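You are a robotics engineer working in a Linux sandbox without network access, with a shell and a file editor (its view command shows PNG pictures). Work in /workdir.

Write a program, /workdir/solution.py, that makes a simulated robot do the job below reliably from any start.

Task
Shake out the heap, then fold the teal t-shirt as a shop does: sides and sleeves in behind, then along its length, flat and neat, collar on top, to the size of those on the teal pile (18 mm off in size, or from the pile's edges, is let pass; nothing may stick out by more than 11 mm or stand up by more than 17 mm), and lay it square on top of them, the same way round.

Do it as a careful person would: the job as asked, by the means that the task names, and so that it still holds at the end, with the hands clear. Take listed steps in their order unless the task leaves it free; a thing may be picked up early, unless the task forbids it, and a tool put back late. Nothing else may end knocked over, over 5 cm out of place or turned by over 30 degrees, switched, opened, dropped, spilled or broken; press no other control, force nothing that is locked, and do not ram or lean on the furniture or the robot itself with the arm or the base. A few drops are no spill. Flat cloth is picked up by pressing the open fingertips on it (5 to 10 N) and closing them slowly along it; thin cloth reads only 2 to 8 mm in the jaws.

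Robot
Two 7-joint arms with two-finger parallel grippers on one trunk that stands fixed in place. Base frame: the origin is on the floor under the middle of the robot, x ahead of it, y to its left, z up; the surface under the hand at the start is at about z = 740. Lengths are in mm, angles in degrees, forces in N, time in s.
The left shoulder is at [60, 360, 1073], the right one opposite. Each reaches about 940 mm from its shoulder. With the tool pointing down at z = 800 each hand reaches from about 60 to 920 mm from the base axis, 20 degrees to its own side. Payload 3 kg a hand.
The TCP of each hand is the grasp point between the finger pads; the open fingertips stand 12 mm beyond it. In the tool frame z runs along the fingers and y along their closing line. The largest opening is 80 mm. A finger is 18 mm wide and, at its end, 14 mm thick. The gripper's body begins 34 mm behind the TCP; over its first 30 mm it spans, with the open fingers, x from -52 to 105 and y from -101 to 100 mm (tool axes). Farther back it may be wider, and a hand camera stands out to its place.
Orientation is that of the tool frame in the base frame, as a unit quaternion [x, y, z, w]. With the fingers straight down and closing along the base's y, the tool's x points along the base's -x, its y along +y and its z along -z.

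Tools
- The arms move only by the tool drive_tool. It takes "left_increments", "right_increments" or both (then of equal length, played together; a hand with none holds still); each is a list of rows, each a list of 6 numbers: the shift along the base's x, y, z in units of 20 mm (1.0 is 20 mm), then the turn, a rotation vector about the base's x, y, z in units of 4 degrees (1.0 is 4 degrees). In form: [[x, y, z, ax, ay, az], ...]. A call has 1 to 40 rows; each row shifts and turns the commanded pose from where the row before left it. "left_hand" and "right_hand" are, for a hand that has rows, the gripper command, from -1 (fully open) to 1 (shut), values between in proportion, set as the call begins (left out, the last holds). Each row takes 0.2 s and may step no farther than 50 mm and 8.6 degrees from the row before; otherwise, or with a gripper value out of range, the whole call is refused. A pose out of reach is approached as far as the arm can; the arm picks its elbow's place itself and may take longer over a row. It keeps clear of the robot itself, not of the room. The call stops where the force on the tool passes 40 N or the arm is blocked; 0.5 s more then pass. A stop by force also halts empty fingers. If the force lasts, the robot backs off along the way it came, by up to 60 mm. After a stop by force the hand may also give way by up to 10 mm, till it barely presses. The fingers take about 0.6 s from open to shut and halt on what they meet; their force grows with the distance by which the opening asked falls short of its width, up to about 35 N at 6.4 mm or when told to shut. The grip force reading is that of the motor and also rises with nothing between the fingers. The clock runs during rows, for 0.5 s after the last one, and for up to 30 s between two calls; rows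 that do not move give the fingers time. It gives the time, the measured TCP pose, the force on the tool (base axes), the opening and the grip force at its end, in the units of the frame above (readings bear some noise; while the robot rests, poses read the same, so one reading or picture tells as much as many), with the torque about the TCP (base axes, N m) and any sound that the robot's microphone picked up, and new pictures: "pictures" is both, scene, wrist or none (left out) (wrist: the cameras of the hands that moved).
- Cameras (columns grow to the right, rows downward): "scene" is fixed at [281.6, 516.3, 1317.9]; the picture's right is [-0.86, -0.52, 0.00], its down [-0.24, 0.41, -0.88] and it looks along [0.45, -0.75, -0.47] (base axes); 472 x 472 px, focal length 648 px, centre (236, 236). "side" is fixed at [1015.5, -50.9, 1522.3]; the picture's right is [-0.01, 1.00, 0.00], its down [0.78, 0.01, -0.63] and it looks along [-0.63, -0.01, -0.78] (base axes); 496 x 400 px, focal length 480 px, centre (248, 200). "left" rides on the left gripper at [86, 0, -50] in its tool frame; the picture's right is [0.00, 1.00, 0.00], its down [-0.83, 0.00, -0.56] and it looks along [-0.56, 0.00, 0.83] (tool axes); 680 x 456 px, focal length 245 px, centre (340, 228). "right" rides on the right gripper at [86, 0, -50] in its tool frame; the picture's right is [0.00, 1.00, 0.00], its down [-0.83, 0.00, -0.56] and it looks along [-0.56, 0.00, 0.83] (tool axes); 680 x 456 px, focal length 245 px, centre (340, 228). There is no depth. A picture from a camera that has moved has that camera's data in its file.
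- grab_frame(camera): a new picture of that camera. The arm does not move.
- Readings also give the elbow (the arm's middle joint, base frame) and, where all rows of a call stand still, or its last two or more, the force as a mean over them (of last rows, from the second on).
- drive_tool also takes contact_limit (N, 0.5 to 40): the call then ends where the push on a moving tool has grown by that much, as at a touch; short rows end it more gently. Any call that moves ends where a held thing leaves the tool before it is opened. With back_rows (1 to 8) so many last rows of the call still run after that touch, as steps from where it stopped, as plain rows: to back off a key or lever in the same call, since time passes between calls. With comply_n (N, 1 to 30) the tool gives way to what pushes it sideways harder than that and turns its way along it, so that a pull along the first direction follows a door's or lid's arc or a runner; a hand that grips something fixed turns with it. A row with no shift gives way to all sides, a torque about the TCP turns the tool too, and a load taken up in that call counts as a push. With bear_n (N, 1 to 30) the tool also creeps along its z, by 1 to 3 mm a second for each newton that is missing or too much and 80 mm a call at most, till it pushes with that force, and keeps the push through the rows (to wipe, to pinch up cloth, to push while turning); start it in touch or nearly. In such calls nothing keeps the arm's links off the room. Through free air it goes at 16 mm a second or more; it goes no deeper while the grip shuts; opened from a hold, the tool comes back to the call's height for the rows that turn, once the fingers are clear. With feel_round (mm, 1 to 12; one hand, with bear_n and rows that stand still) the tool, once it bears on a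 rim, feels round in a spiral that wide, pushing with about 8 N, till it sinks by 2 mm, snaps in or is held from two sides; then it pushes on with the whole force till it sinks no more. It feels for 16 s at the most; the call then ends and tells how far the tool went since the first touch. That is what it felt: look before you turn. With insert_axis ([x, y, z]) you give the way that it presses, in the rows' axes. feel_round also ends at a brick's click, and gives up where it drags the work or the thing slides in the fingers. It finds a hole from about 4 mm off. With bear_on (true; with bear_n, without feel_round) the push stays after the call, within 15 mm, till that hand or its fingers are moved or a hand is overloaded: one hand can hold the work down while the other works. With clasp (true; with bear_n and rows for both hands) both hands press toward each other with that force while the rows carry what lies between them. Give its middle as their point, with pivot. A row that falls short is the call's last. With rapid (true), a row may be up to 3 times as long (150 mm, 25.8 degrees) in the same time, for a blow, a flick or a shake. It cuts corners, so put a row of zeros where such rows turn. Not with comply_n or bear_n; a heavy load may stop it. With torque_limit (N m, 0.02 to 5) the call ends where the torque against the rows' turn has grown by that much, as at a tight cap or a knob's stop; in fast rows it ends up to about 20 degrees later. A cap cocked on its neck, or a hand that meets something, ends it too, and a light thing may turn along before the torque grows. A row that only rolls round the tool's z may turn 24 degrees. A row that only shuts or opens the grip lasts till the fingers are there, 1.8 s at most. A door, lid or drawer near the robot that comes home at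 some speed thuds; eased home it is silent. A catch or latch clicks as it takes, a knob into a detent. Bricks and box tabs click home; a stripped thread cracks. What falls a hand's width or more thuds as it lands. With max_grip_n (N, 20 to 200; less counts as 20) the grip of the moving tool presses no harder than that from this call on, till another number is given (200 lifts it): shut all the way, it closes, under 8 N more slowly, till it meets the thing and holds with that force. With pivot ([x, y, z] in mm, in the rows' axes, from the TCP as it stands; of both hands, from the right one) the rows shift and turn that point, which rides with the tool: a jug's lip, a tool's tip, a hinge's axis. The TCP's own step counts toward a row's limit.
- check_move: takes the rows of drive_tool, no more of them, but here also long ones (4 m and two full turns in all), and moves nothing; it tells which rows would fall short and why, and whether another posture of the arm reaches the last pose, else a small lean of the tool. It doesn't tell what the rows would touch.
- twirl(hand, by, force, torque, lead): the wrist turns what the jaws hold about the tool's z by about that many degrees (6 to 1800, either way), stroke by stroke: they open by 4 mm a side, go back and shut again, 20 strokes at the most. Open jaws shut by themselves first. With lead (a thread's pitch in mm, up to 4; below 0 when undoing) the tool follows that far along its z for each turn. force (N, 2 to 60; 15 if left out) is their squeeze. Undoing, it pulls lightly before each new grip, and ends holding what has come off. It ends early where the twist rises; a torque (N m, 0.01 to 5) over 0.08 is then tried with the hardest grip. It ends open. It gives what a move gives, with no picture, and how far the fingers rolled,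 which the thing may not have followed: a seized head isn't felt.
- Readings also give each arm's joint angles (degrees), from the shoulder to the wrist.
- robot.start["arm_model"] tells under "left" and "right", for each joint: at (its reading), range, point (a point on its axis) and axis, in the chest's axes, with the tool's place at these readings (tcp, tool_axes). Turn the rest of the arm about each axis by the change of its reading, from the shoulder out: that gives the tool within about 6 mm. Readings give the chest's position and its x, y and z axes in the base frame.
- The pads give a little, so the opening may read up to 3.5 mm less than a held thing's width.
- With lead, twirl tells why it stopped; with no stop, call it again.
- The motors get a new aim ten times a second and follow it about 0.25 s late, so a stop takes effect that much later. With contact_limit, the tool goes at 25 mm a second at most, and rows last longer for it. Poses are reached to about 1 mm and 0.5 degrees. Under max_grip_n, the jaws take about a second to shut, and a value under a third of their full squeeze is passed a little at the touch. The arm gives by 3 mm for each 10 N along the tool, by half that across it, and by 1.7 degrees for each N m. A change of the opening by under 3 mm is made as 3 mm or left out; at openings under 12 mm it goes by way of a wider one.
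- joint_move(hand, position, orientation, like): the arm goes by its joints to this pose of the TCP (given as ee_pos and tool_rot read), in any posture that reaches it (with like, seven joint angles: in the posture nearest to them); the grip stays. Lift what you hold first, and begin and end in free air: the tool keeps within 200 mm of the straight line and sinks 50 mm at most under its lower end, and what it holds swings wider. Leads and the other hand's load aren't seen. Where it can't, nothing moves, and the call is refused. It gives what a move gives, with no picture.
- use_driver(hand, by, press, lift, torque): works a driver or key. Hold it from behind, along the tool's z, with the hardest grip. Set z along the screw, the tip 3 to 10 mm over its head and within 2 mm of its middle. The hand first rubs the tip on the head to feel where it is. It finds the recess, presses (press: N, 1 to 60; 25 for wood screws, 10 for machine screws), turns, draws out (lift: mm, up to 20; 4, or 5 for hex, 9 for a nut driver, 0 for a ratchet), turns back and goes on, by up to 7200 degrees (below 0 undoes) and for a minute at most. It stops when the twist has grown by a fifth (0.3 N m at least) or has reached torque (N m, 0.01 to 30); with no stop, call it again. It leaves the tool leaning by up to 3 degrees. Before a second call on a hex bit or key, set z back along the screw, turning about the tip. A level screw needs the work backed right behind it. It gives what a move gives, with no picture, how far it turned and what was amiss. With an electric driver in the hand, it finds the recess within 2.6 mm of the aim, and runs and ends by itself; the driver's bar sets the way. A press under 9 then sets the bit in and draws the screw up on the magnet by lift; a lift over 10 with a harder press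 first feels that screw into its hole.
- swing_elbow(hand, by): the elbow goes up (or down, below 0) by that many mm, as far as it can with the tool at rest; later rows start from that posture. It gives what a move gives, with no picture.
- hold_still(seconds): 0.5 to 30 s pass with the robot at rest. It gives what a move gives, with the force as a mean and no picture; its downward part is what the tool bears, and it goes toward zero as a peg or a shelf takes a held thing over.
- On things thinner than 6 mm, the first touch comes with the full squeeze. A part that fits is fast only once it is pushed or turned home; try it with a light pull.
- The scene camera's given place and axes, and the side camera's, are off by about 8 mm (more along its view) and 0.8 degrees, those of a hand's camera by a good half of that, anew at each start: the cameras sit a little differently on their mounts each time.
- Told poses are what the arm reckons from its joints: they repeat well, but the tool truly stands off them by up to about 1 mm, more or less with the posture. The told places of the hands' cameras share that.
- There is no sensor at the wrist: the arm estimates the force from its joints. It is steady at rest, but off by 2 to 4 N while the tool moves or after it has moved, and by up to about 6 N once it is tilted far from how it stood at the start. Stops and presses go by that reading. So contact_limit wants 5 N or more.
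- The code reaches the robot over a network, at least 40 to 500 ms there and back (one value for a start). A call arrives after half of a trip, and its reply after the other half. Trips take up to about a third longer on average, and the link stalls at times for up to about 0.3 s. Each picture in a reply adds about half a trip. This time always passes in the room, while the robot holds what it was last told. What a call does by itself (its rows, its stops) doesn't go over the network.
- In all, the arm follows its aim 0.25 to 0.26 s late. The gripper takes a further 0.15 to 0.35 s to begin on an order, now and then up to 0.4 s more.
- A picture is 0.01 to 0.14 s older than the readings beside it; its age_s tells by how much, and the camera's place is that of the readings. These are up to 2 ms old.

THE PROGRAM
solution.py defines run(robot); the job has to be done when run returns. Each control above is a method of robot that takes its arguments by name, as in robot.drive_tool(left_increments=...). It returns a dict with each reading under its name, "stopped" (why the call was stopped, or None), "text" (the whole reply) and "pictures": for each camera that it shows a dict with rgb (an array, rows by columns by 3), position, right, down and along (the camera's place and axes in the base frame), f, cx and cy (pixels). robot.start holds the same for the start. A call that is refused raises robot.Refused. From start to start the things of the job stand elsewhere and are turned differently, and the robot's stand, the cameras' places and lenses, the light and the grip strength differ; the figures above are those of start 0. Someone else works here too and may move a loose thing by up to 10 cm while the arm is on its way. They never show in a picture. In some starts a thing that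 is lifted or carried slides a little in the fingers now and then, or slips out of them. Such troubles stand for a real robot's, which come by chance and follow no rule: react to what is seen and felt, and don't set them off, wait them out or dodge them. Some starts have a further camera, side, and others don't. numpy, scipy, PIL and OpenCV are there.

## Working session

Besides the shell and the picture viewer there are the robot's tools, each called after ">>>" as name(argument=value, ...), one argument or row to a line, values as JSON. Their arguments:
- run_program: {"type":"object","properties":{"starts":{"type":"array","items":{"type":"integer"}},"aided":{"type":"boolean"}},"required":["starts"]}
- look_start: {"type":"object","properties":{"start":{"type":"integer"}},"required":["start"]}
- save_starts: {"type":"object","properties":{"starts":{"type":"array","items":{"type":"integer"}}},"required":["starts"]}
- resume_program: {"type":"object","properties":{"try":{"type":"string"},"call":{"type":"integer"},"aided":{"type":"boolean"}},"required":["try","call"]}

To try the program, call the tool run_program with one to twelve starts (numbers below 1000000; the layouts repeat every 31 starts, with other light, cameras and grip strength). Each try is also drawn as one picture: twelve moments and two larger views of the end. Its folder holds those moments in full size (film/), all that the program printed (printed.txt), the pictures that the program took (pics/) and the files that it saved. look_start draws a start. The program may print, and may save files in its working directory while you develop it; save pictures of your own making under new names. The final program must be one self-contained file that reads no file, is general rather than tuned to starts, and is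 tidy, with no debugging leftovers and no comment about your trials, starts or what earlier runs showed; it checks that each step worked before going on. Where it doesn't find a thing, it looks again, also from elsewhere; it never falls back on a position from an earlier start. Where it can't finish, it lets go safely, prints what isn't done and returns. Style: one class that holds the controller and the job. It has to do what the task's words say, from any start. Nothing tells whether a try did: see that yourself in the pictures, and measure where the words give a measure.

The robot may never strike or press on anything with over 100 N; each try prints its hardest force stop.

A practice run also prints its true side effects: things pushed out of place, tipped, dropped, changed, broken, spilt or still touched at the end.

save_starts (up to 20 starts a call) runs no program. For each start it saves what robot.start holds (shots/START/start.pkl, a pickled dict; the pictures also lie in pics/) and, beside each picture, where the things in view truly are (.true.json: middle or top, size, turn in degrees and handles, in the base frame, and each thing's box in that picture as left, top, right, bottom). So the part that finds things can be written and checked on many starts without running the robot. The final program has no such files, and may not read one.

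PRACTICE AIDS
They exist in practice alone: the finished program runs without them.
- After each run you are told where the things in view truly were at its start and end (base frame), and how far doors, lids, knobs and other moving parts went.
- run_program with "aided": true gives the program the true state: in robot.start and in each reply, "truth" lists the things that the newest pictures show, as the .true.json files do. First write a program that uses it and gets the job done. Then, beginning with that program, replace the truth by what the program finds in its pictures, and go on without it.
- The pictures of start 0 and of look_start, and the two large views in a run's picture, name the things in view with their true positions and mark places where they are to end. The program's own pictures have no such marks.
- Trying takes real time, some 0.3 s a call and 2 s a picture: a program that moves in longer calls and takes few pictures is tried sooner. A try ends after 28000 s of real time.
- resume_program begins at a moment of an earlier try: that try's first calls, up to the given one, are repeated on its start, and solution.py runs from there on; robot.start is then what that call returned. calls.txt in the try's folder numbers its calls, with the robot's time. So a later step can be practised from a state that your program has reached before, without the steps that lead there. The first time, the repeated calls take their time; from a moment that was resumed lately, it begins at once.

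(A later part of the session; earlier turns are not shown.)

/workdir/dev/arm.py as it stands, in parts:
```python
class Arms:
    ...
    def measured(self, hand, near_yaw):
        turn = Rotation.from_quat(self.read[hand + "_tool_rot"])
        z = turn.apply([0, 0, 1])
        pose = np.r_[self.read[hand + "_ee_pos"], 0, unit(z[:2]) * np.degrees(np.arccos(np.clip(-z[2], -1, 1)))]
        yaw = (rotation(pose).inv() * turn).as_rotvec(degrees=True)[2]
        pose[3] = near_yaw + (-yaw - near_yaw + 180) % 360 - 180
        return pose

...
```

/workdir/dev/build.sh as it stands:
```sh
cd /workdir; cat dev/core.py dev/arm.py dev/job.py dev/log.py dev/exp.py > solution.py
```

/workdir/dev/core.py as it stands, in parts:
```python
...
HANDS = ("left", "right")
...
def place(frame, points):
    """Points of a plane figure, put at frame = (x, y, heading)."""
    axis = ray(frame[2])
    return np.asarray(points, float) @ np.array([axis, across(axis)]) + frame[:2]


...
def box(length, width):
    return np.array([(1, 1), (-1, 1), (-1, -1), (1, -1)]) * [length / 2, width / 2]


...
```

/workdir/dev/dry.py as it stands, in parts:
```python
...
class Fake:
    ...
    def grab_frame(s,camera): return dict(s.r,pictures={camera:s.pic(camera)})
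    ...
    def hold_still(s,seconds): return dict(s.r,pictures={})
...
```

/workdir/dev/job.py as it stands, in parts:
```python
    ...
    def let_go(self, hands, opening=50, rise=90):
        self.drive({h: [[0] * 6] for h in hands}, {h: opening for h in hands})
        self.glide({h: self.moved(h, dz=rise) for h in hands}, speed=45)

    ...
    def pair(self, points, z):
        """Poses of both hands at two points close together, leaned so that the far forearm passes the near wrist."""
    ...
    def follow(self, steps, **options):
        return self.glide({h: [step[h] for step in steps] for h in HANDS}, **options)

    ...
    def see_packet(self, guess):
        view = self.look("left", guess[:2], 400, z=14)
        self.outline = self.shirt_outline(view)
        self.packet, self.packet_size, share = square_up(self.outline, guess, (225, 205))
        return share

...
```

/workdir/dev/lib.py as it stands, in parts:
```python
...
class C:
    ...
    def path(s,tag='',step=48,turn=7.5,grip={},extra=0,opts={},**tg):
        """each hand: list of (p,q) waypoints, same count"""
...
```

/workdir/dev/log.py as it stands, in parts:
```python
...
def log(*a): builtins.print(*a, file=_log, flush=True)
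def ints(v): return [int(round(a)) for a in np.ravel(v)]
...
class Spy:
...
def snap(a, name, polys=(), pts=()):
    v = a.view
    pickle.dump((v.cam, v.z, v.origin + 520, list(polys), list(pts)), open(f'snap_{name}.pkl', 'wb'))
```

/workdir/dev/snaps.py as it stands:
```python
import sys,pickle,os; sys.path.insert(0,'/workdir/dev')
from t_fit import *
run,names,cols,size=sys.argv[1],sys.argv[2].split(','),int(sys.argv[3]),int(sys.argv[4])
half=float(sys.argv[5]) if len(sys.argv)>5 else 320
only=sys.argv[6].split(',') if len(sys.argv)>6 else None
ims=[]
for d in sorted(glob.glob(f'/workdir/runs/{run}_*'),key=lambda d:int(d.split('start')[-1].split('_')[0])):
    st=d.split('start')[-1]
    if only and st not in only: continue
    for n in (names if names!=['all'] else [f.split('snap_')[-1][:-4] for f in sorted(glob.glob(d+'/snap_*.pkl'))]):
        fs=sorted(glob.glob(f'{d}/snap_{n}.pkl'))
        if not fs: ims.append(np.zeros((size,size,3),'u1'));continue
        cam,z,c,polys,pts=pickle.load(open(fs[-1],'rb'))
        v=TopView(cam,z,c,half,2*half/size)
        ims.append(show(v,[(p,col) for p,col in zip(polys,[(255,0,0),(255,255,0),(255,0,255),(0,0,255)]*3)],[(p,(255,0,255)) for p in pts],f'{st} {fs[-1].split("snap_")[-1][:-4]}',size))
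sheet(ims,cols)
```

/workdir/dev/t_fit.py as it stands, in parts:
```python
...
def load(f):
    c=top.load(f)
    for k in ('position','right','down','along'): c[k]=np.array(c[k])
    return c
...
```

View /tmp/m1.png

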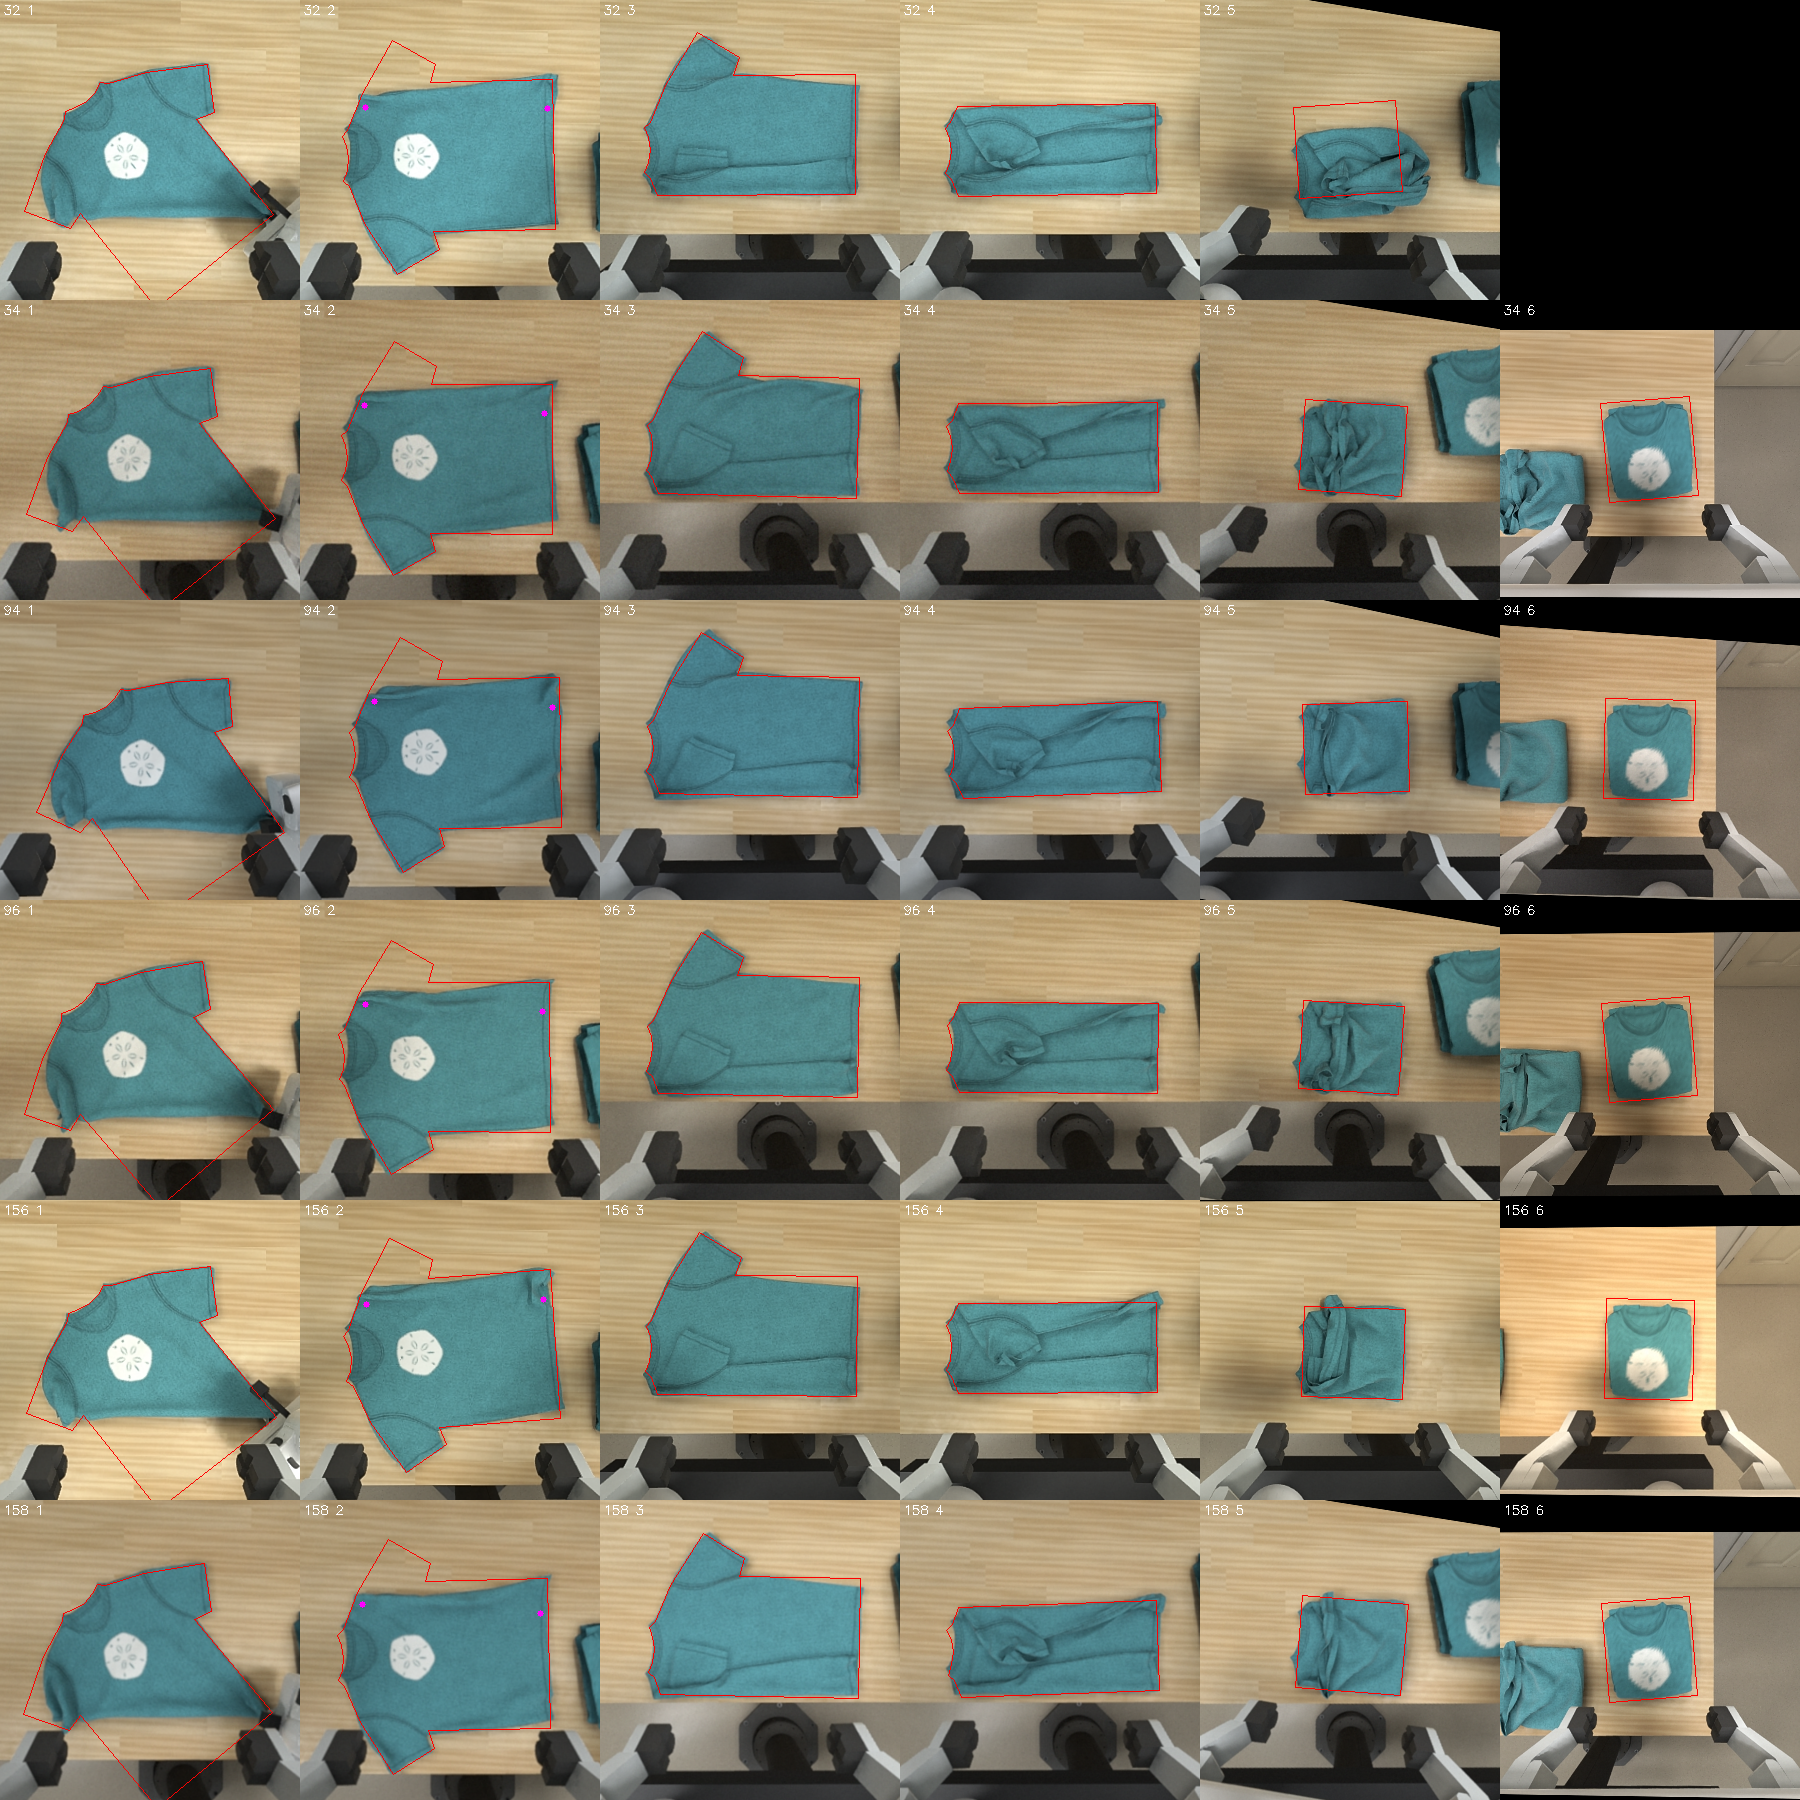

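View /tmp/m2.png

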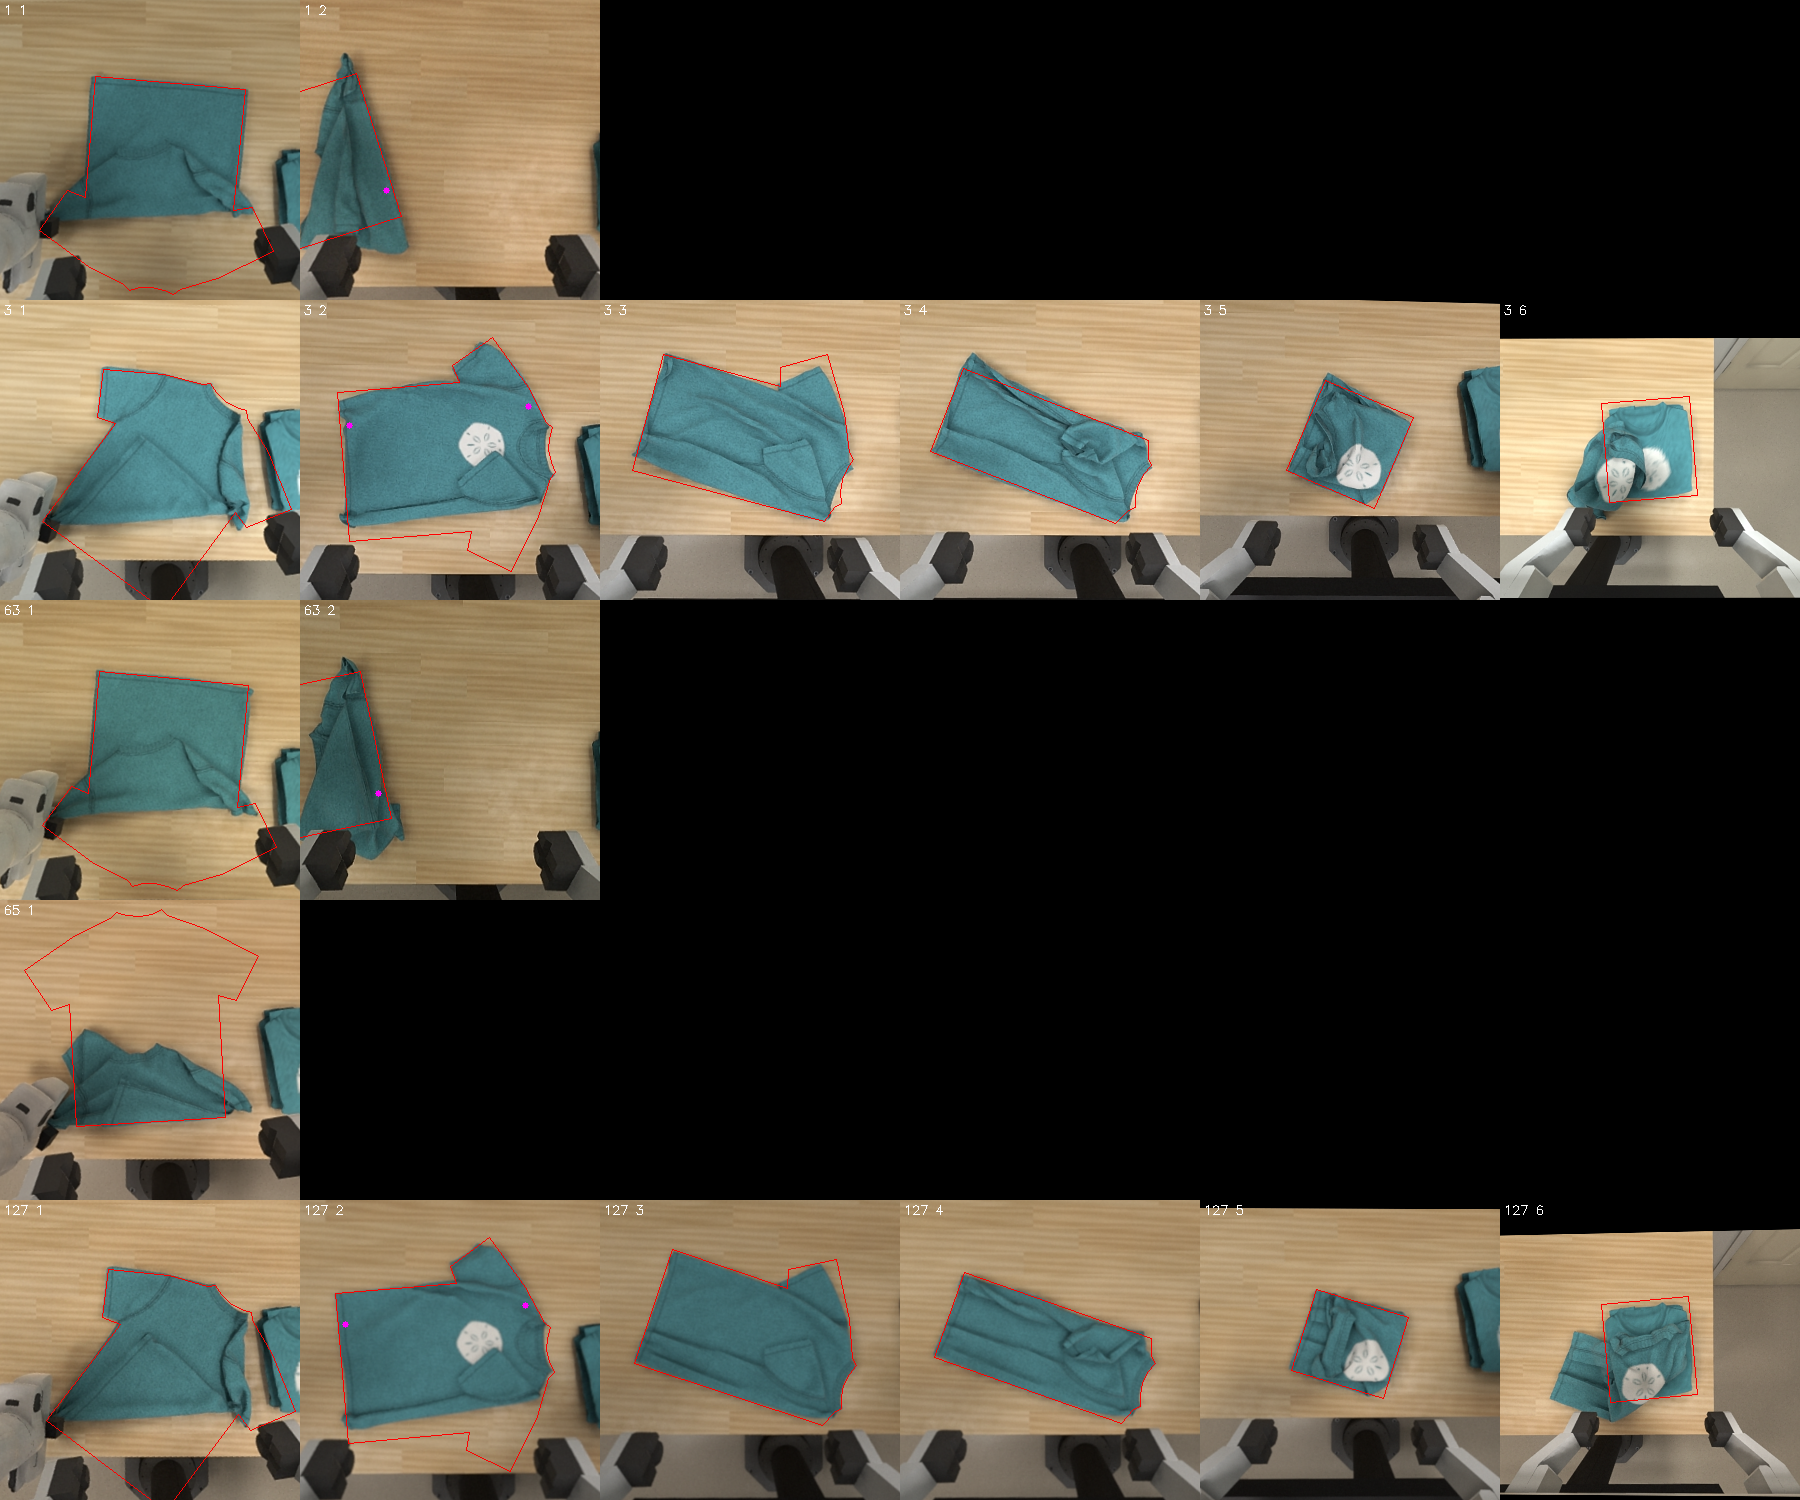

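```bash
cd /workdir && ls runs/012_start4/ runs/012_start4/pics | head -60; for s in 34 94 96 127; do echo == $s; grep -A100 'STATE 3' runs/014_start$s/log.txt | grep -E 'pinch/[a-z_]* r1 |packet|   C|   T|!' | cut -c1-200; done; python3 dev/snaps.py 012 5 5 360 250
```

```text
runs/012_start4/:
calls.txt
film
film.png
log.txt
pics
printed.txt
snap_1.pkl
snap_2.pkl
snap_3.pkl
snap_4.pkl
snap_6.pkl
solution.py

runs/012_start4/pics:
000_left.json
000_left.png
000_right.json
000_right.png
000_scene.json
000_scene.png
000_side.json
000_side.png
001_left.json
001_left.png
001_right.json
001_right.png
002_left.json
002_left.png
002_right.json
002_right.png
003_left.json
003_left.png
003_right.json
003_right.png
005_left.json
005_left.png
005_right.json
005_right.png
006_left.json
006_left.png
006_right.json
006_right.png
016_right.json
016_right.png
029_left.json
029_left.png
044_left.json
044_left.png
044_right.json
044_right.png
058_left.json
058_left.png
058_right.json
058_right.png
069_left.json
069_left.png
069_right.json
069_right.png
083_left.json
== 34
#45 pinch/fold_second r1 t=120.9 (2.1/16) l:[711, 258, 755] F[-1, 1, 7] w3.2 r:[589, -72, 755] F[0, 0, 4] w3.8
      C [383, 384, 749] [373, -76, 747] [576, -81, 765] [539, 398, 742] [460, 203]
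      T [572, -83, 755] [469, -67, 753] [528, 313, 746] [444, 255, 760] n [484, 390, 742] 0.52 772.0 
#52 pinch/pinch_pair r1 t=139.0 (2.6/22) r:[387, -56, 756] F[0, -1, 8] w3.5
#56 pinch/pinch_pair r1 t=147.9 (2.4/19) l:[565, -54, 758] F[-1, 2, 8] w2.6
      C [367, -111, 758] [564, -131, 761] [546, 124, 742] [390, 117, 748] [198, 255]
      T [566, -86, 907] [450, -108, 951] [531, 38, 746] [447, -27, 760] n [491, 119, 742] 0.28 955.0 
#63 look/see_packet r7 t=169.4 (4.2/8) l:[398, 32, 1051] F[-2, 0, 1] w79.7 r:[469, -401, 1020] F[1, 0, 0] w80.0
      C [365, -89, 759] [565, -99, 756] [547, 134, 742] [389, 128, 747] [200, 233]
      T [566, 45, 756] [456, 103, 774] [531, 49, 745] [438, -11, 759] n [491, 129, 742] 0.27 793.0 
packet 0.9463237513896308 [475.96486504  11.33240318  86.00700667] [233.39725658 205.10950941]
     ! right hand out of reach, approached as far as the arm can: row 4 (row 4: the arm would meet the other arm; short by 14.0 mm and 3.0 degrees)
     ! right hand out of reach, approached as far as the arm can: row 1 (row 1: the arm would meet the other arm; short by 12.0 mm and 2.0 degrees)
#66 pinch/pinch_pair r1 t=175.1 (1.7/2) r:[414, -86, 903] F[1, -1, 0] w0.0
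     ! right hand out of reach, approached as far as the arm can: row 2 (row 2: the arm would meet the other arm; short by 24.0 mm and 6.0 degrees)
     ! left hand out of reach, approached as far as the arm can: row 1 (row 1: the arm would meet the other arm; short by 69.0 mm and 9.0 degrees)
     ! left hand out of reach, approached as far as the arm can: row 1 (row 1: the arm would meet the other arm; short by 12.0 mm and 1.0 degrees)
#70 pinch/pinch_pair r1 t=181.4 (2.0/1) l:[399, 32, 1050] F[-1, 1, 2] w0.0
     ! left hand out of reach, approached as far as the arm can: row 1 (row 1: the arm would meet the other arm; short by 34.0 mm and 4.0 degrees)
     ! right hand out of reach, approached as far as the arm can: row 1 (row 1: the arm would meet the other arm; short by 18.0 mm and 6.0 degrees)
     ! stopped in row 1 (left hand): the arm was blocked (arm near the other arm); the commanded pose is now the measured one
     ! left hand out of reach, approached as far as the arm can: row 1 (row 1: the arm would meet the other arm; short by 11.0 mm and 5.0 degrees)
      C [365, -89, 759] [565, -99, 756] [547, 134, 742] [389, 128, 747] [200, 233]
      T [566, 45, 756] [456, 103, 774] [531, 49, 745] [438, -11, 759] n [491, 129, 742] 0.27 793.0 
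     ! left hand out of reach, approached as far as the arm can: row 2 (row 2: the arm would meet the other arm; short by 7.0 mm and 3.0 degrees)
      C [365, -89, 759] [565, -99, 756] [547, 134, 742] [389, 128, 747] [200, 233]
      T [566, 45, 756] [456, 103, 774] [531, 49, 745] [438, -11, 759] n [491, 129, 742] 0.27 793.0 
== 94
#46 pinch/fold_second r1 t=103.5 (5.7/32) l:[689, 240, 755] F[-1, 0, 7] w4.0 r:[575, -90, 755] F[0, -3, 7] w3.6
      C [334, 354, 754] [347, -96, 743] [550, -103, 748] [523, 365, 746] [450, 203]
      T [531, -105, 753] [401, -74, 745] [463, 280, 752] [399, 234, 759] n [451, 367, 742] 0.53 768.0 
#53 pinch/pinch_pair r1 t=118.3 (2.3/13) r:[361, -88, 758] F[0, -2, 5] w2.4
#57 pinch/pinch_pair r1 t=130.2 (5.7/39) l:[538, -82, 757] F[0, 3, 7] w4.7
      C [351, 110, 754] [353, -126, 764] [553, -134, 773] [539, 120, 747] [236, 200]
      T [516, -86, 937] [400, -102, 909] [479, 34, 752] [414, -11, 759] n [467, 123, 742] 0.3 951.0 
#64 look/see_packet r7 t=146.6 (2.4/10) l:[370, 38, 1050] F[0, 0, -2] w80.0 r:[470, -400, 1020] F[1, -3, 1] w79.6
      C [348, 115, 750] [349, -107, 759] [552, -102, 754] [544, 120, 753] [222, 203]
      T [500, 79, 769] [397, 55, 764] [480, 41, 751] [412, 1, 758] n [467, 128, 742] 0.28 785.0 
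packet 1.0 [448.73567103   8.0148971   91.50583491] [236.81236873 205.252828  ]
     ! right hand out of reach, approached as far as the arm can: row 4 (row 4: the arm would meet the other arm; short by 45.0 mm and 11.0 degrees)
     ! right hand out of reach, approached as far as the arm can: row 5 (row 5: the arm would meet the other arm; short by 6.0 mm and 1.0 degrees)
#67 pinch/pinch_pair r1 t=155.6 (1.5/1) r:[392, -64, 883] F[1, 0, -1] w0.0
     ! right hand out of reach, approached as far as the arm can: row 1 (row 1: the arm would meet the other arm; short by 4.0 mm and 0.0 degrees)
     ! left hand out of reach, approached as far as the arm can: row 1 (row 1: the arm would meet the other arm; short by 68.0 mm and 9.0 degrees)
     ! left hand out of reach, approached as far as the arm can: row 1 (row 1: the arm would meet the other arm; short by 13.0 mm and 1.0 degrees)
#71 pinch/pinch_pair r1 t=162.0 (3.2/2) l:[371, 38, 1050] F[1, -1, -3] w0.0
     ! left hand out of reach, approached as far as the arm can: row 1 (row 1: the arm would meet the other arm; short by 43.0 mm and 5.0 degrees)
     ! right hand out of reach, approached as far as the arm can: row 1 (row 1: the arm would meet the other arm; short by 22.0 mm and 7.0 degrees)
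     ! left hand out of reach, approached as far as the arm can: row 1 (row 1: the arm would meet the other arm; short by 19.0 mm and 7.0 degrees)
      C [348, 115, 750] [349, -107, 759] [552, -102, 754] [544, 120, 753] [222, 203]
      T [500, 79, 769] [397, 55, 764] [480, 41, 751] [412, 1, 758] n [467, 128, 742] 0.28 785.0 
     ! left hand out of reach, approached as far as the arm can: row 2 (row 2: the arm would meet the other arm; short by 16.0 mm and 6.0 degrees)
     ! right hand out of reach, approached as far as the arm can: row 6 (row 6: the arm would meet the robot's body; short by 5.0 mm and 4.0 degrees)
      C [348, 115, 750] [349, -107, 759] [552, -102, 754] [544, 120, 753] [222, 203]
      T [500, 79, 769] [397, 55, 764] [480, 41, 751] [412, 1, 758] n [467, 128, 742] 0.28 785.0 
== 96
#45 pinch/fold_second r1 t=109.0 (5.5/31) l:[713, 256, 755] F[-2, 0, 7] w3.0 r:[596, -70, 755] F[-1, 0, 7] w7.8
      C [379, 382, 747] [377, -74, 753] [578, -79, 743] [572, 370, 745] [456, 201]
      T [563, -87, 752] [450, -67, 759] [515, 315, 745] [449, 271, 760] n [481, 385, 742] 0.52 772.0 
#52 pinch/pinch_pair r1 t=126.5 (5.5/38) r:[385, -53, 756] F[0, 1, 7] w4.5
#56 pinch/pinch_pair r1 t=135.2 (3.3/26) l:[557, -54, 758] F[-1, 0, 7] w3.0
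      C [371, -100, 757] [577, -111, 764] [583, 105, 747] [393, 125, 747] [206, 216]
      T [544, -111, 931] [415, -115, 932] [525, 51, 745] [456, 7, 761] n [495, 124, 742] 0.28 960.0 
#63 look/see_packet r7 t=152.6 (3.0/7) l:[396, 36, 1053] F[-1, 0, 3] w80.1 r:[469, -402, 1018] F[0, 2, -2] w79.8
      C [364, -83, 756] [575, -89, 758] [584, 116, 746] [392, 138, 745] [211, 205]
      T [536, 40, 788] [424, 82, 791] [525, 63, 745] [451, 19, 760] n [495, 136, 742] 0.27 792.0 
packet 0.9850961788143858 [476.24236576  20.2110855   86.47787202] [228.43827764 200.92172464]
     ! right hand out of reach, approached as far as the arm can: row 5 (row 5: the arm would meet the other arm; short by 78.0 mm and 19.0 degrees)
     ! right hand out of reach, approached as far as the arm can: row 4 (row 4: the arm would meet the other arm; short by 6.0 mm and 1.0 degrees)
#66 pinch/pinch_pair r1 t=160.8 (1.5/1) r:[418, -73, 890] F[0, 0, 0] w0.0
     ! right hand out of reach, approached as far as the arm can: row 2 (row 2: the arm would meet the other arm; short by 22.0 mm and 6.0 degrees)
     ! left hand out of reach, approached as far as the arm can: row 1 (row 1: the arm would meet the other arm; short by 69.0 mm and 9.0 degrees)
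     ! left hand out of reach, approached as far as the arm can: row 1 (row 1: the arm would meet the other arm; short by 12.0 mm and 1.0 degrees)
#70 pinch/pinch_pair r1 t=165.4 (1.5/1) l:[397, 36, 1052] F[-1, 0, 3] w0.0
     ! left hand out of reach, approached as far as the arm can: row 1 (row 1: the arm would meet the other arm; short by 34.0 mm and 4.0 degrees)
     ! right hand out of reach, approached as far as the arm can: row 1 (row 1: the arm would meet the other arm; short by 18.0 mm and 6.0 degrees)
     ! stopped in row 1 (left hand): the arm was blocked (arm near the other arm); the commanded pose is now the measured one
     ! left hand out of reach, approached as far as the arm can: row 1 (row 1: the arm would meet the other arm; short by 14.0 mm and 6.0 degrees)
      C [364, -83, 756] [575, -89, 758] [584, 116, 746] [392, 138, 745] [211, 205]
      T [536, 40, 788] [424, 82, 791] [525, 63, 745] [451, 19, 760] n [495, 136, 742] 0.27 792.0 
     ! left hand out of reach, approached as far as the arm can: row 1 (row 1: the arm would meet the other arm; short by 7.0 mm and 3.0 degrees)
      C [364, -83, 756] [575, -89, 758] [584, 116, 746] [392, 138, 745] [211, 205]
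      T [536, 40, 788] [424, 82, 791] [525, 63, 745] [451, 19, 760] n [495, 136, 742] 0.27 792.0 
== 127
#45 pinch/fold_second r1 t=121.0 (2.2/11) l:[740, 354, 753] F[-4, 0, 6] w3.7 r:[711, 40, 755] F[1, 0, 6] w2.7
      C [396, 4, 755] [578, -24, 754] [715, 387, 752] [534, 453, 746] [184, 433]
      T [593, 425, 747] [694, 383, 763] [538, 85, 757] [563, 45, 745] n [472, -28, 742] 0.53 775.0 
#52 pinch/pinch_pair r1 t=139.8 (5.8/37) l:[408, 47, 756] F[-1, -2, 7] w2.6
#56 pinch/pinch_pair r1 t=147.3 (2.4/18) r:[570, -9, 757] F[-1, 0, 6] w4.6
      C [410, -28, 922] [578, -50, 764] [645, 168, 745] [465, 229, 745] [169, 228]
      T [526, 203, 747] [602, 169, 751] [530, 15, 863] [440, 65, 798] n [470, -42, 926] 0.29 952.0 
#63 look/see_packet r8 t=163.0 (2.5/8) l:[435, 95, 1051] F[0, 0, 2] w79.6 r:[469, -402, 1019] F[1, -1, 1] w79.6
      C [401, 46, 745] [588, -34, 749] [649, 172, 753] [467, 237, 742] [203, 214]
      T [527, 210, 747] [607, 177, 751] [556, 90, 752] [454, 77, 749] n [520, 100, 777] 0.26 797.0 
packet 0.9978010448812806 [522.51543027  94.04477023  72.85595918] [218.29800878 193.01573661]
#66 pinch/pinch_pair r1 t=171.1 (3.1/19) l:[463, 178, 763] F[-2, 0, 8] w2.0
#70 pinch/pinch_pair r1 t=179.1 (2.4/15) r:[618, 130, 763] F[0, -2, 7] w4.4
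      C [437, -346, 946] [479, -379, 982] [629, -75, 742] [451, -8, 742] [53, 338]
      T [511, -36, 747] [587, -69, 750] [504, -303, 896] [485, -171, 835] n [435, -290, 932] 0.3 993.0 
      C [451, -8, 742] [532, -360, 789] [643, -367, 804] [629, -77, 742] [361, 111]
      T [511, -36, 747] [587, -69, 750] [570, -310, 787] [515, -177, 784] n [585, -279, 802] 0.33 836.0 
```

View /tmp/m.png

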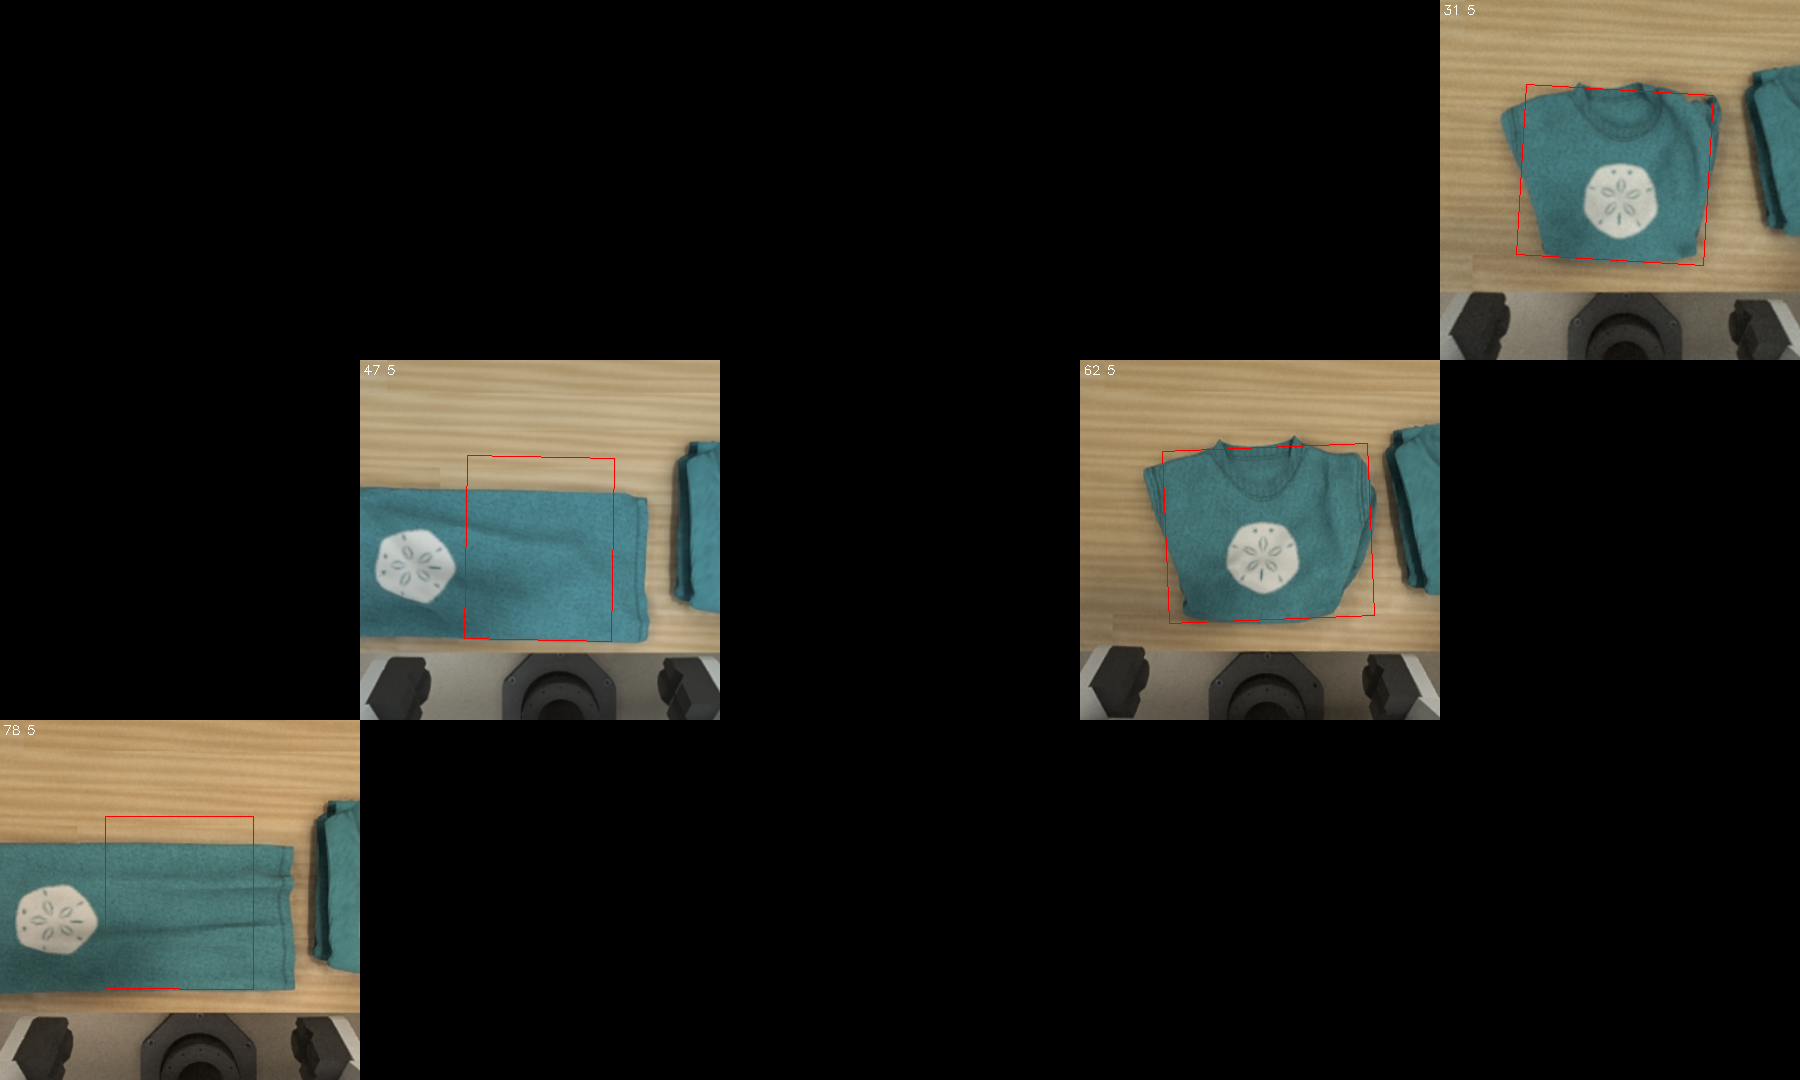

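```bash
cd /workdir && grep -n -B3 -A8 'fit' runs/013_start63/log.txt | tail -22 | cut -c1-160; sed -n '45,56p' runs/013_start63/calls.txt | cut -c1-200; head -3 runs/013_start63/calls.txt | cut -c1-300; grep -E 'STATE|pile' runs/014_start94/log.txt runs/013_start63/log.txt; sed -n '41,45p' runs/014_start94/calls.txt | cut -c1-160; nproc
```

```text
62-      C [343, 477, 758] [336, 26, 746] [618, 18, 742] [702, 396, 743] [451, 282]
63-      T [366, 22, 742] [618, 18, 742] [702, 396, 743] [465, 383, 741] n [439, 492, 742] 0.76 767.0 
64:fit 0.9897435897435898 [445.5114443  505.94351383 270.15153656]
65-#43 pinch/fold_far r9 t=106.9 (3.2/2) l:[549, 464, 778] F[2, -1, -2] w44.0 r:[544, 38, 778] F[0, 2, 0] w44.0
66-#44 pinch/fold_far r2 t=108.0 (1.1/3) l:[550, 464, 755] F[0, -3, 0] w44.0 r:[546, 37, 756] F[-1, 1, 1] w44.0
67-#45 pinch/fold_far r1 t=113.8 (5.8/40) l:[551, 464, 755] F[-1, -1, 7] w4.5 r:[546, 38, 755] F[-2, 2, 7] w3.5
68-#46 lay/fold_far r9 t=116.4 (2.6/21) l:[370, 474, 928] F[0, -3, 0] w4.3 r:[365, 29, 926] F[0, 3, -1] w3.5
69-#47 lay/fold_far r9 t=119.0 (2.6/21) l:[536, 464, 762] F[-1, 0, 0] w4.5 r:[531, 38, 762] F[-3, 0, 1] w3.5
70-#48 let_go/fold_far r1 t=124.8 (5.8/40) l:[536, 464, 762] F[-1, 0, -1] w34.2 r:[531, 37, 761] F[-2, 1, 0] w33.6
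71-#49 let_go/fold_far r2 t=126.0 (1.2/7) l:[536, 463, 831] F[0, 0, -2] w34.2 r:[531, 37, 831] F[1, 2, 1] w33.6
72-#50 look/see_shirt r6 t=128.4 (2.4/3) l:[366, 265, 1101] F[3, 0, -3] w79.5 r:[469, -400, 1019] F[0, 2, 0] w79.8
73-      C [349, 479, 758] [339, 24, 748] [540, 20, 754] [552, 480, 756] [455, 201]
74-      T [389, 22, 742] [487, 29, 742] [423, 401, 745] [465, 382, 741] n [444, 492, 742] 0.54 767.0 
75:fit 0.9335347432024169 [452.63678214 500.28084024 268.96782103]
76-#51 pinch/pinch_across r11 t=131.7 (3.3/2) l:[358, 263, 784] F[0, -1, -1] w51.5
77-#52 pinch/pinch_across r2 t=132.9 (1.2/4) l:[358, 264, 761] F[0, 0, -2] w51.5
78-#53 pinch/pinch_across r1 t=135.4 (2.5/17) l:[359, 264, 757] F[1, 1, 6] w4.6
79-#54 pinch_across/fold_length r3 t=136.8 (1.4/10) l:[358, 264, 789] F[1, 1, -3] w4.5
80-#55 pinch/pinch_across r11 t=140.0 (3.2/24) r:[538, 260, 784] F[-1, 2, -1] w51.8
81-#56 pinch/pinch_across r2 t=141.2 (1.2/8) r:[539, 260, 761] F[0, 0, 0] w51.8
82-#57 pinch/pinch_across r1 t=146.9 (5.7/47) r:[539, 260, 757] F[0, 2, 6] w6.4
83-#58 pinch_across/fold_length r1 t=147.9 (1.0/7) r:[539, 260, 772] F[0, 2, 0] w6.2
45 113.8 s drive_tool
46 116.4 s drive_tool
47 119.0 s drive_tool
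48 124.8 s drive_tool
49 126.0 s drive_tool
50 128.4 s drive_tool
51 131.7 s drive_tool
52 132.9 s drive_tool
53 135.4 s drive_tool
54 136.8 s drive_tool
55 140.0 s drive_tool
56 141.2 s drive_tool
1 2.0 s drive_tool
2 4.2 s drive_tool
3 7.2 s drive_tool
runs/014_start94/log.txt:pile [ 477.2365128  -322.12521328   -1.42904984] [228.16176171 203.31548292] edge [248.5   0.    0. ] work [560. 348. -90.] strip [442. 388. -90.]
runs/014_start94/log.txt:STATE 3 43
runs/014_start94/log.txt:STATE 4 50
runs/014_start94/log.txt:STATE 5 64
runs/013_start63/log.txt:pile [ 477.21252659 -321.02088386   -1.87857981] [227.38221503 201.84929705] edge [248.5   0.    0. ] work [560. 348. -90.] strip [442. 505. -90.]
41 88.8 s drive_tool
42 91.4 s drive_tool
43 93.6 s drive_tool
44 96.6 s drive_tool
45 97.8 s drive_tool
2
```

```bash
cd /workdir && cp dev/exp.py dev/exp_014.py && cat >> dev/log.py <<'EOF'
RUN = int(os.path.basename(os.getcwd()).split('_')[0]) if os.path.basename(os.getcwd())[0].isdigit() else int(os.environ.get('RUN', 0))
def save(a, name):
    pickle.dump({k: v for k, v in a.__dict__.items() if k not in ('robot', 'view', 'read')}, open(f'state_{name}.pkl', 'wb')); log('STATE', name, a.robot.n)
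def restore(robot, path, yaws=None):
    a = Arms.__new__(Arms); a.__dict__.update(pickle.load(open('/workdir/runs/' + path, 'rb')))
    a.robot = Spy(robot); a.read = robot.start
    a.aim = {h: a.measured(h, yaws[h] if yaws else a.aim[h][3]) for h in HANDS}
    return a
def tell(a, cam='scene'):
    r = a.robot.grab_frame(camera=cam)
    for t in r.get('truth', []):
        if t['name'] == 'teal t-shirt': log('   t', r.get('time_s'), 'C', *[ints(p) for p in t['corners']], 'T', *[ints(p) for p in t['own_corners']], 'n', ints(t['neck']), t['top_z'])
EOF
cat > dev/exp.py <<'EOF'
def run(robot):
    a = restore(robot, '014_start94/state_4.pkl', {'left': 0, 'right': 180})
    pts = {h: a.aim[h][:2].copy() for h in HANDS}
    def step(d, z): return a.pair({h: p - [0, d] for h, p in pts.items()}, 740 + z)
    log('RUN', RUN, a.aim)
    a.follow([step(0, 60), step(0, 150)], speed=32, rest=1); tell(a, 'left')
    if RUN % 2:
        a.follow([step(0, 298)], speed=149, rapid=True)
        for i in range(5): tell(a, 'left')
        a.robot.hold_still(seconds=2); tell(a, 'left'); tell(a, 'right')
    else:
        a.follow([step(60, 275), step(195, 215), step(290, 105), step(315, 52)], speed=149, rapid=True)
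        a.let_go(HANDS, 50, 80)
        q = a.see_packet(np.r_[448, 50, 90.]); log('packet', q, a.packet, a.packet_size); snap(a, '5', [place(a.packet, box(*a.packet_size))])
EOF
sh dev/build.sh
```

```text
(no output)
```

>>> resume_program(
  try="013_start63",
  call=58,
  aided=true,
)

```text
start 63: the program ran to its end; ended at 158 s after 11 calls; force stops 0; side effects: class shirt is still touched; picture: runs/015_start63/film.png
truly, at the start (base frame, mm): teal t-shirt middle [431.0, -31.0, 770.0], its own corners (two of the hem, then the upper outer ends) [[354.0, -8.0, 742.0], [419.0, -59.0, 745.0], [416.0, -116.0, 741.0], [379.0, 60.0, 741.0]], the middle of its top edge [529.0, -60.0, 749.0], 18% lying open; folded teal t-shirt middle [476.0, -321.0, 771.0], turned -90.0 degrees; folded teal t-shirt middle [485.0, -317.0, 750.0], turned -92.0 degrees
truly, at the end (base frame, mm): teal t-shirt middle [448.0, 263.0, 925.0], its own corners (two of the hem, then the upper outer ends) [[367.0, 264.0, 802.0], [524.0, 252.0, 803.0], [440.0, 266.0, 872.0], [439.0, 248.0, 863.0]], the middle of its top edge [444.0, 290.0, 807.0], 10% lying open
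```

```bash
cd /workdir; ls runs | tail -3; cat runs/015*/log.txt | cut -c1-250
```

```text
014_start94
014_start96
015_start63
RUN 15 {'left': array([357.5       , 264.5       , 788.8       ,  -0.92410544,
        11.07972344,  -8.59480303]), 'right': array([ 5.38700000e+02,  2.59800000e+02,  7.72200000e+02,  1.78854123e+02,
       -2.28014021e-01,  1.16871508e-01])}
#1 follow r5 t=149.7 (1.8/8) l:[357, 265, 889] F[1, 1, -1] w4.5 r:[538, 260, 890] F[-2, 2, -2] w6.2
#2 tell/_run_code grab_frame 
   t None C [354, 396, 755] [340, 116, 742] [550, 117, 757] [557, 383, 752] T [381, 116, 742] [507, 119, 742] [422, 305, 750] [463, 282, 741] n [449, 398, 742] 899.0
#3 follow r1 t=151.9 (2.2/8) l:[358, 265, 1039] F[1, -1, -1] w4.5 r:[539, 260, 1038] F[1, 3, 0] w6.2
#4 tell/_run_code grab_frame 
   t None C [341, 230, 821] [556, 222, 835] [562, 301, 833] [333, 312, 840] T [367, 263, 802] [524, 251, 803] [440, 265, 872] [439, 247, 863] n [444, 288, 807] 1046.0
#5 tell/_run_code grab_frame 
   t None C [338, 237, 842] [556, 224, 835] [562, 303, 833] [333, 313, 841] T [367, 267, 802] [524, 254, 803] [440, 266, 872] [439, 249, 863] n [444, 289, 807] 1046.0
#6 tell/_run_code grab_frame 
   t None C [341, 229, 821] [555, 221, 835] [562, 303, 833] [333, 314, 841] T [367, 262, 801] [525, 251, 803] [440, 266, 872] [439, 248, 863] n [444, 292, 807] 1046.0
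#7 tell/_run_code grab_frame 
   t None C [338, 236, 843] [556, 223, 835] [562, 302, 833] [333, 312, 840] T [367, 265, 802] [524, 252, 803] [440, 265, 872] [439, 248, 863] n [444, 288, 807] 1046.0
#8 tell/_run_code grab_frame 
   t None C [338, 235, 843] [555, 222, 835] [562, 304, 833] [333, 314, 841] T [367, 264, 802] [524, 252, 803] [440, 267, 872] [439, 248, 863] n [444, 292, 807] 1046.0
#9 _run_code/_run_module_as_main hold_still 
#10 tell/_run_code grab_frame 
   t None C [338, 235, 843] [555, 222, 835] [562, 303, 833] [333, 313, 841] T [367, 264, 802] [524, 252, 803] [440, 266, 872] [439, 248, 863] n [444, 290, 807] 1046.0
#11 tell/_run_code grab_frame 
   t None C [338, 235, 843] [555, 222, 835] [562, 303, 833] [333, 313, 841] T [367, 264, 802] [524, 252, 803] [440, 266, 872] [439, 248, 863] n [444, 290, 807] 1046.0
```

>>> resume_program(
  try="013_start63",
  call=58,
  aided=true,
)

```text
start 63: the program ran to its end; ended at 158 s after 6 calls; force stops 0; side effects: none; picture: runs/016_start63/film.png
truly, at the start (base frame, mm): teal t-shirt middle [431.0, -31.0, 770.0], its own corners (two of the hem, then the upper outer ends) [[354.0, -8.0, 742.0], [419.0, -59.0, 745.0], [416.0, -116.0, 741.0], [379.0, 60.0, 741.0]], the middle of its top edge [529.0, -60.0, 749.0], 18% lying open; folded teal t-shirt middle [476.0, -321.0, 771.0], turned -90.0 degrees; folded teal t-shirt middle [485.0, -317.0, 750.0], turned -92.0 degrees
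truly, at the end (base frame, mm): teal t-shirt middle [447.0, 1.0, 752.0], its own corners (two of the hem, then the upper outer ends) [[362.0, 112.0, 747.0], [539.0, 100.0, 749.0], [441.0, 51.0, 749.0], [447.0, 46.0, 745.0]], the middle of its top edge [447.0, 129.0, 742.0], 31% lying open; folded teal t-shirt middle [476.0, -321.0, 771.0], turned -90.0 degrees; folded teal t-shirt middle [485.0, -317.0, 750.0], turned -92.0 degrees
```

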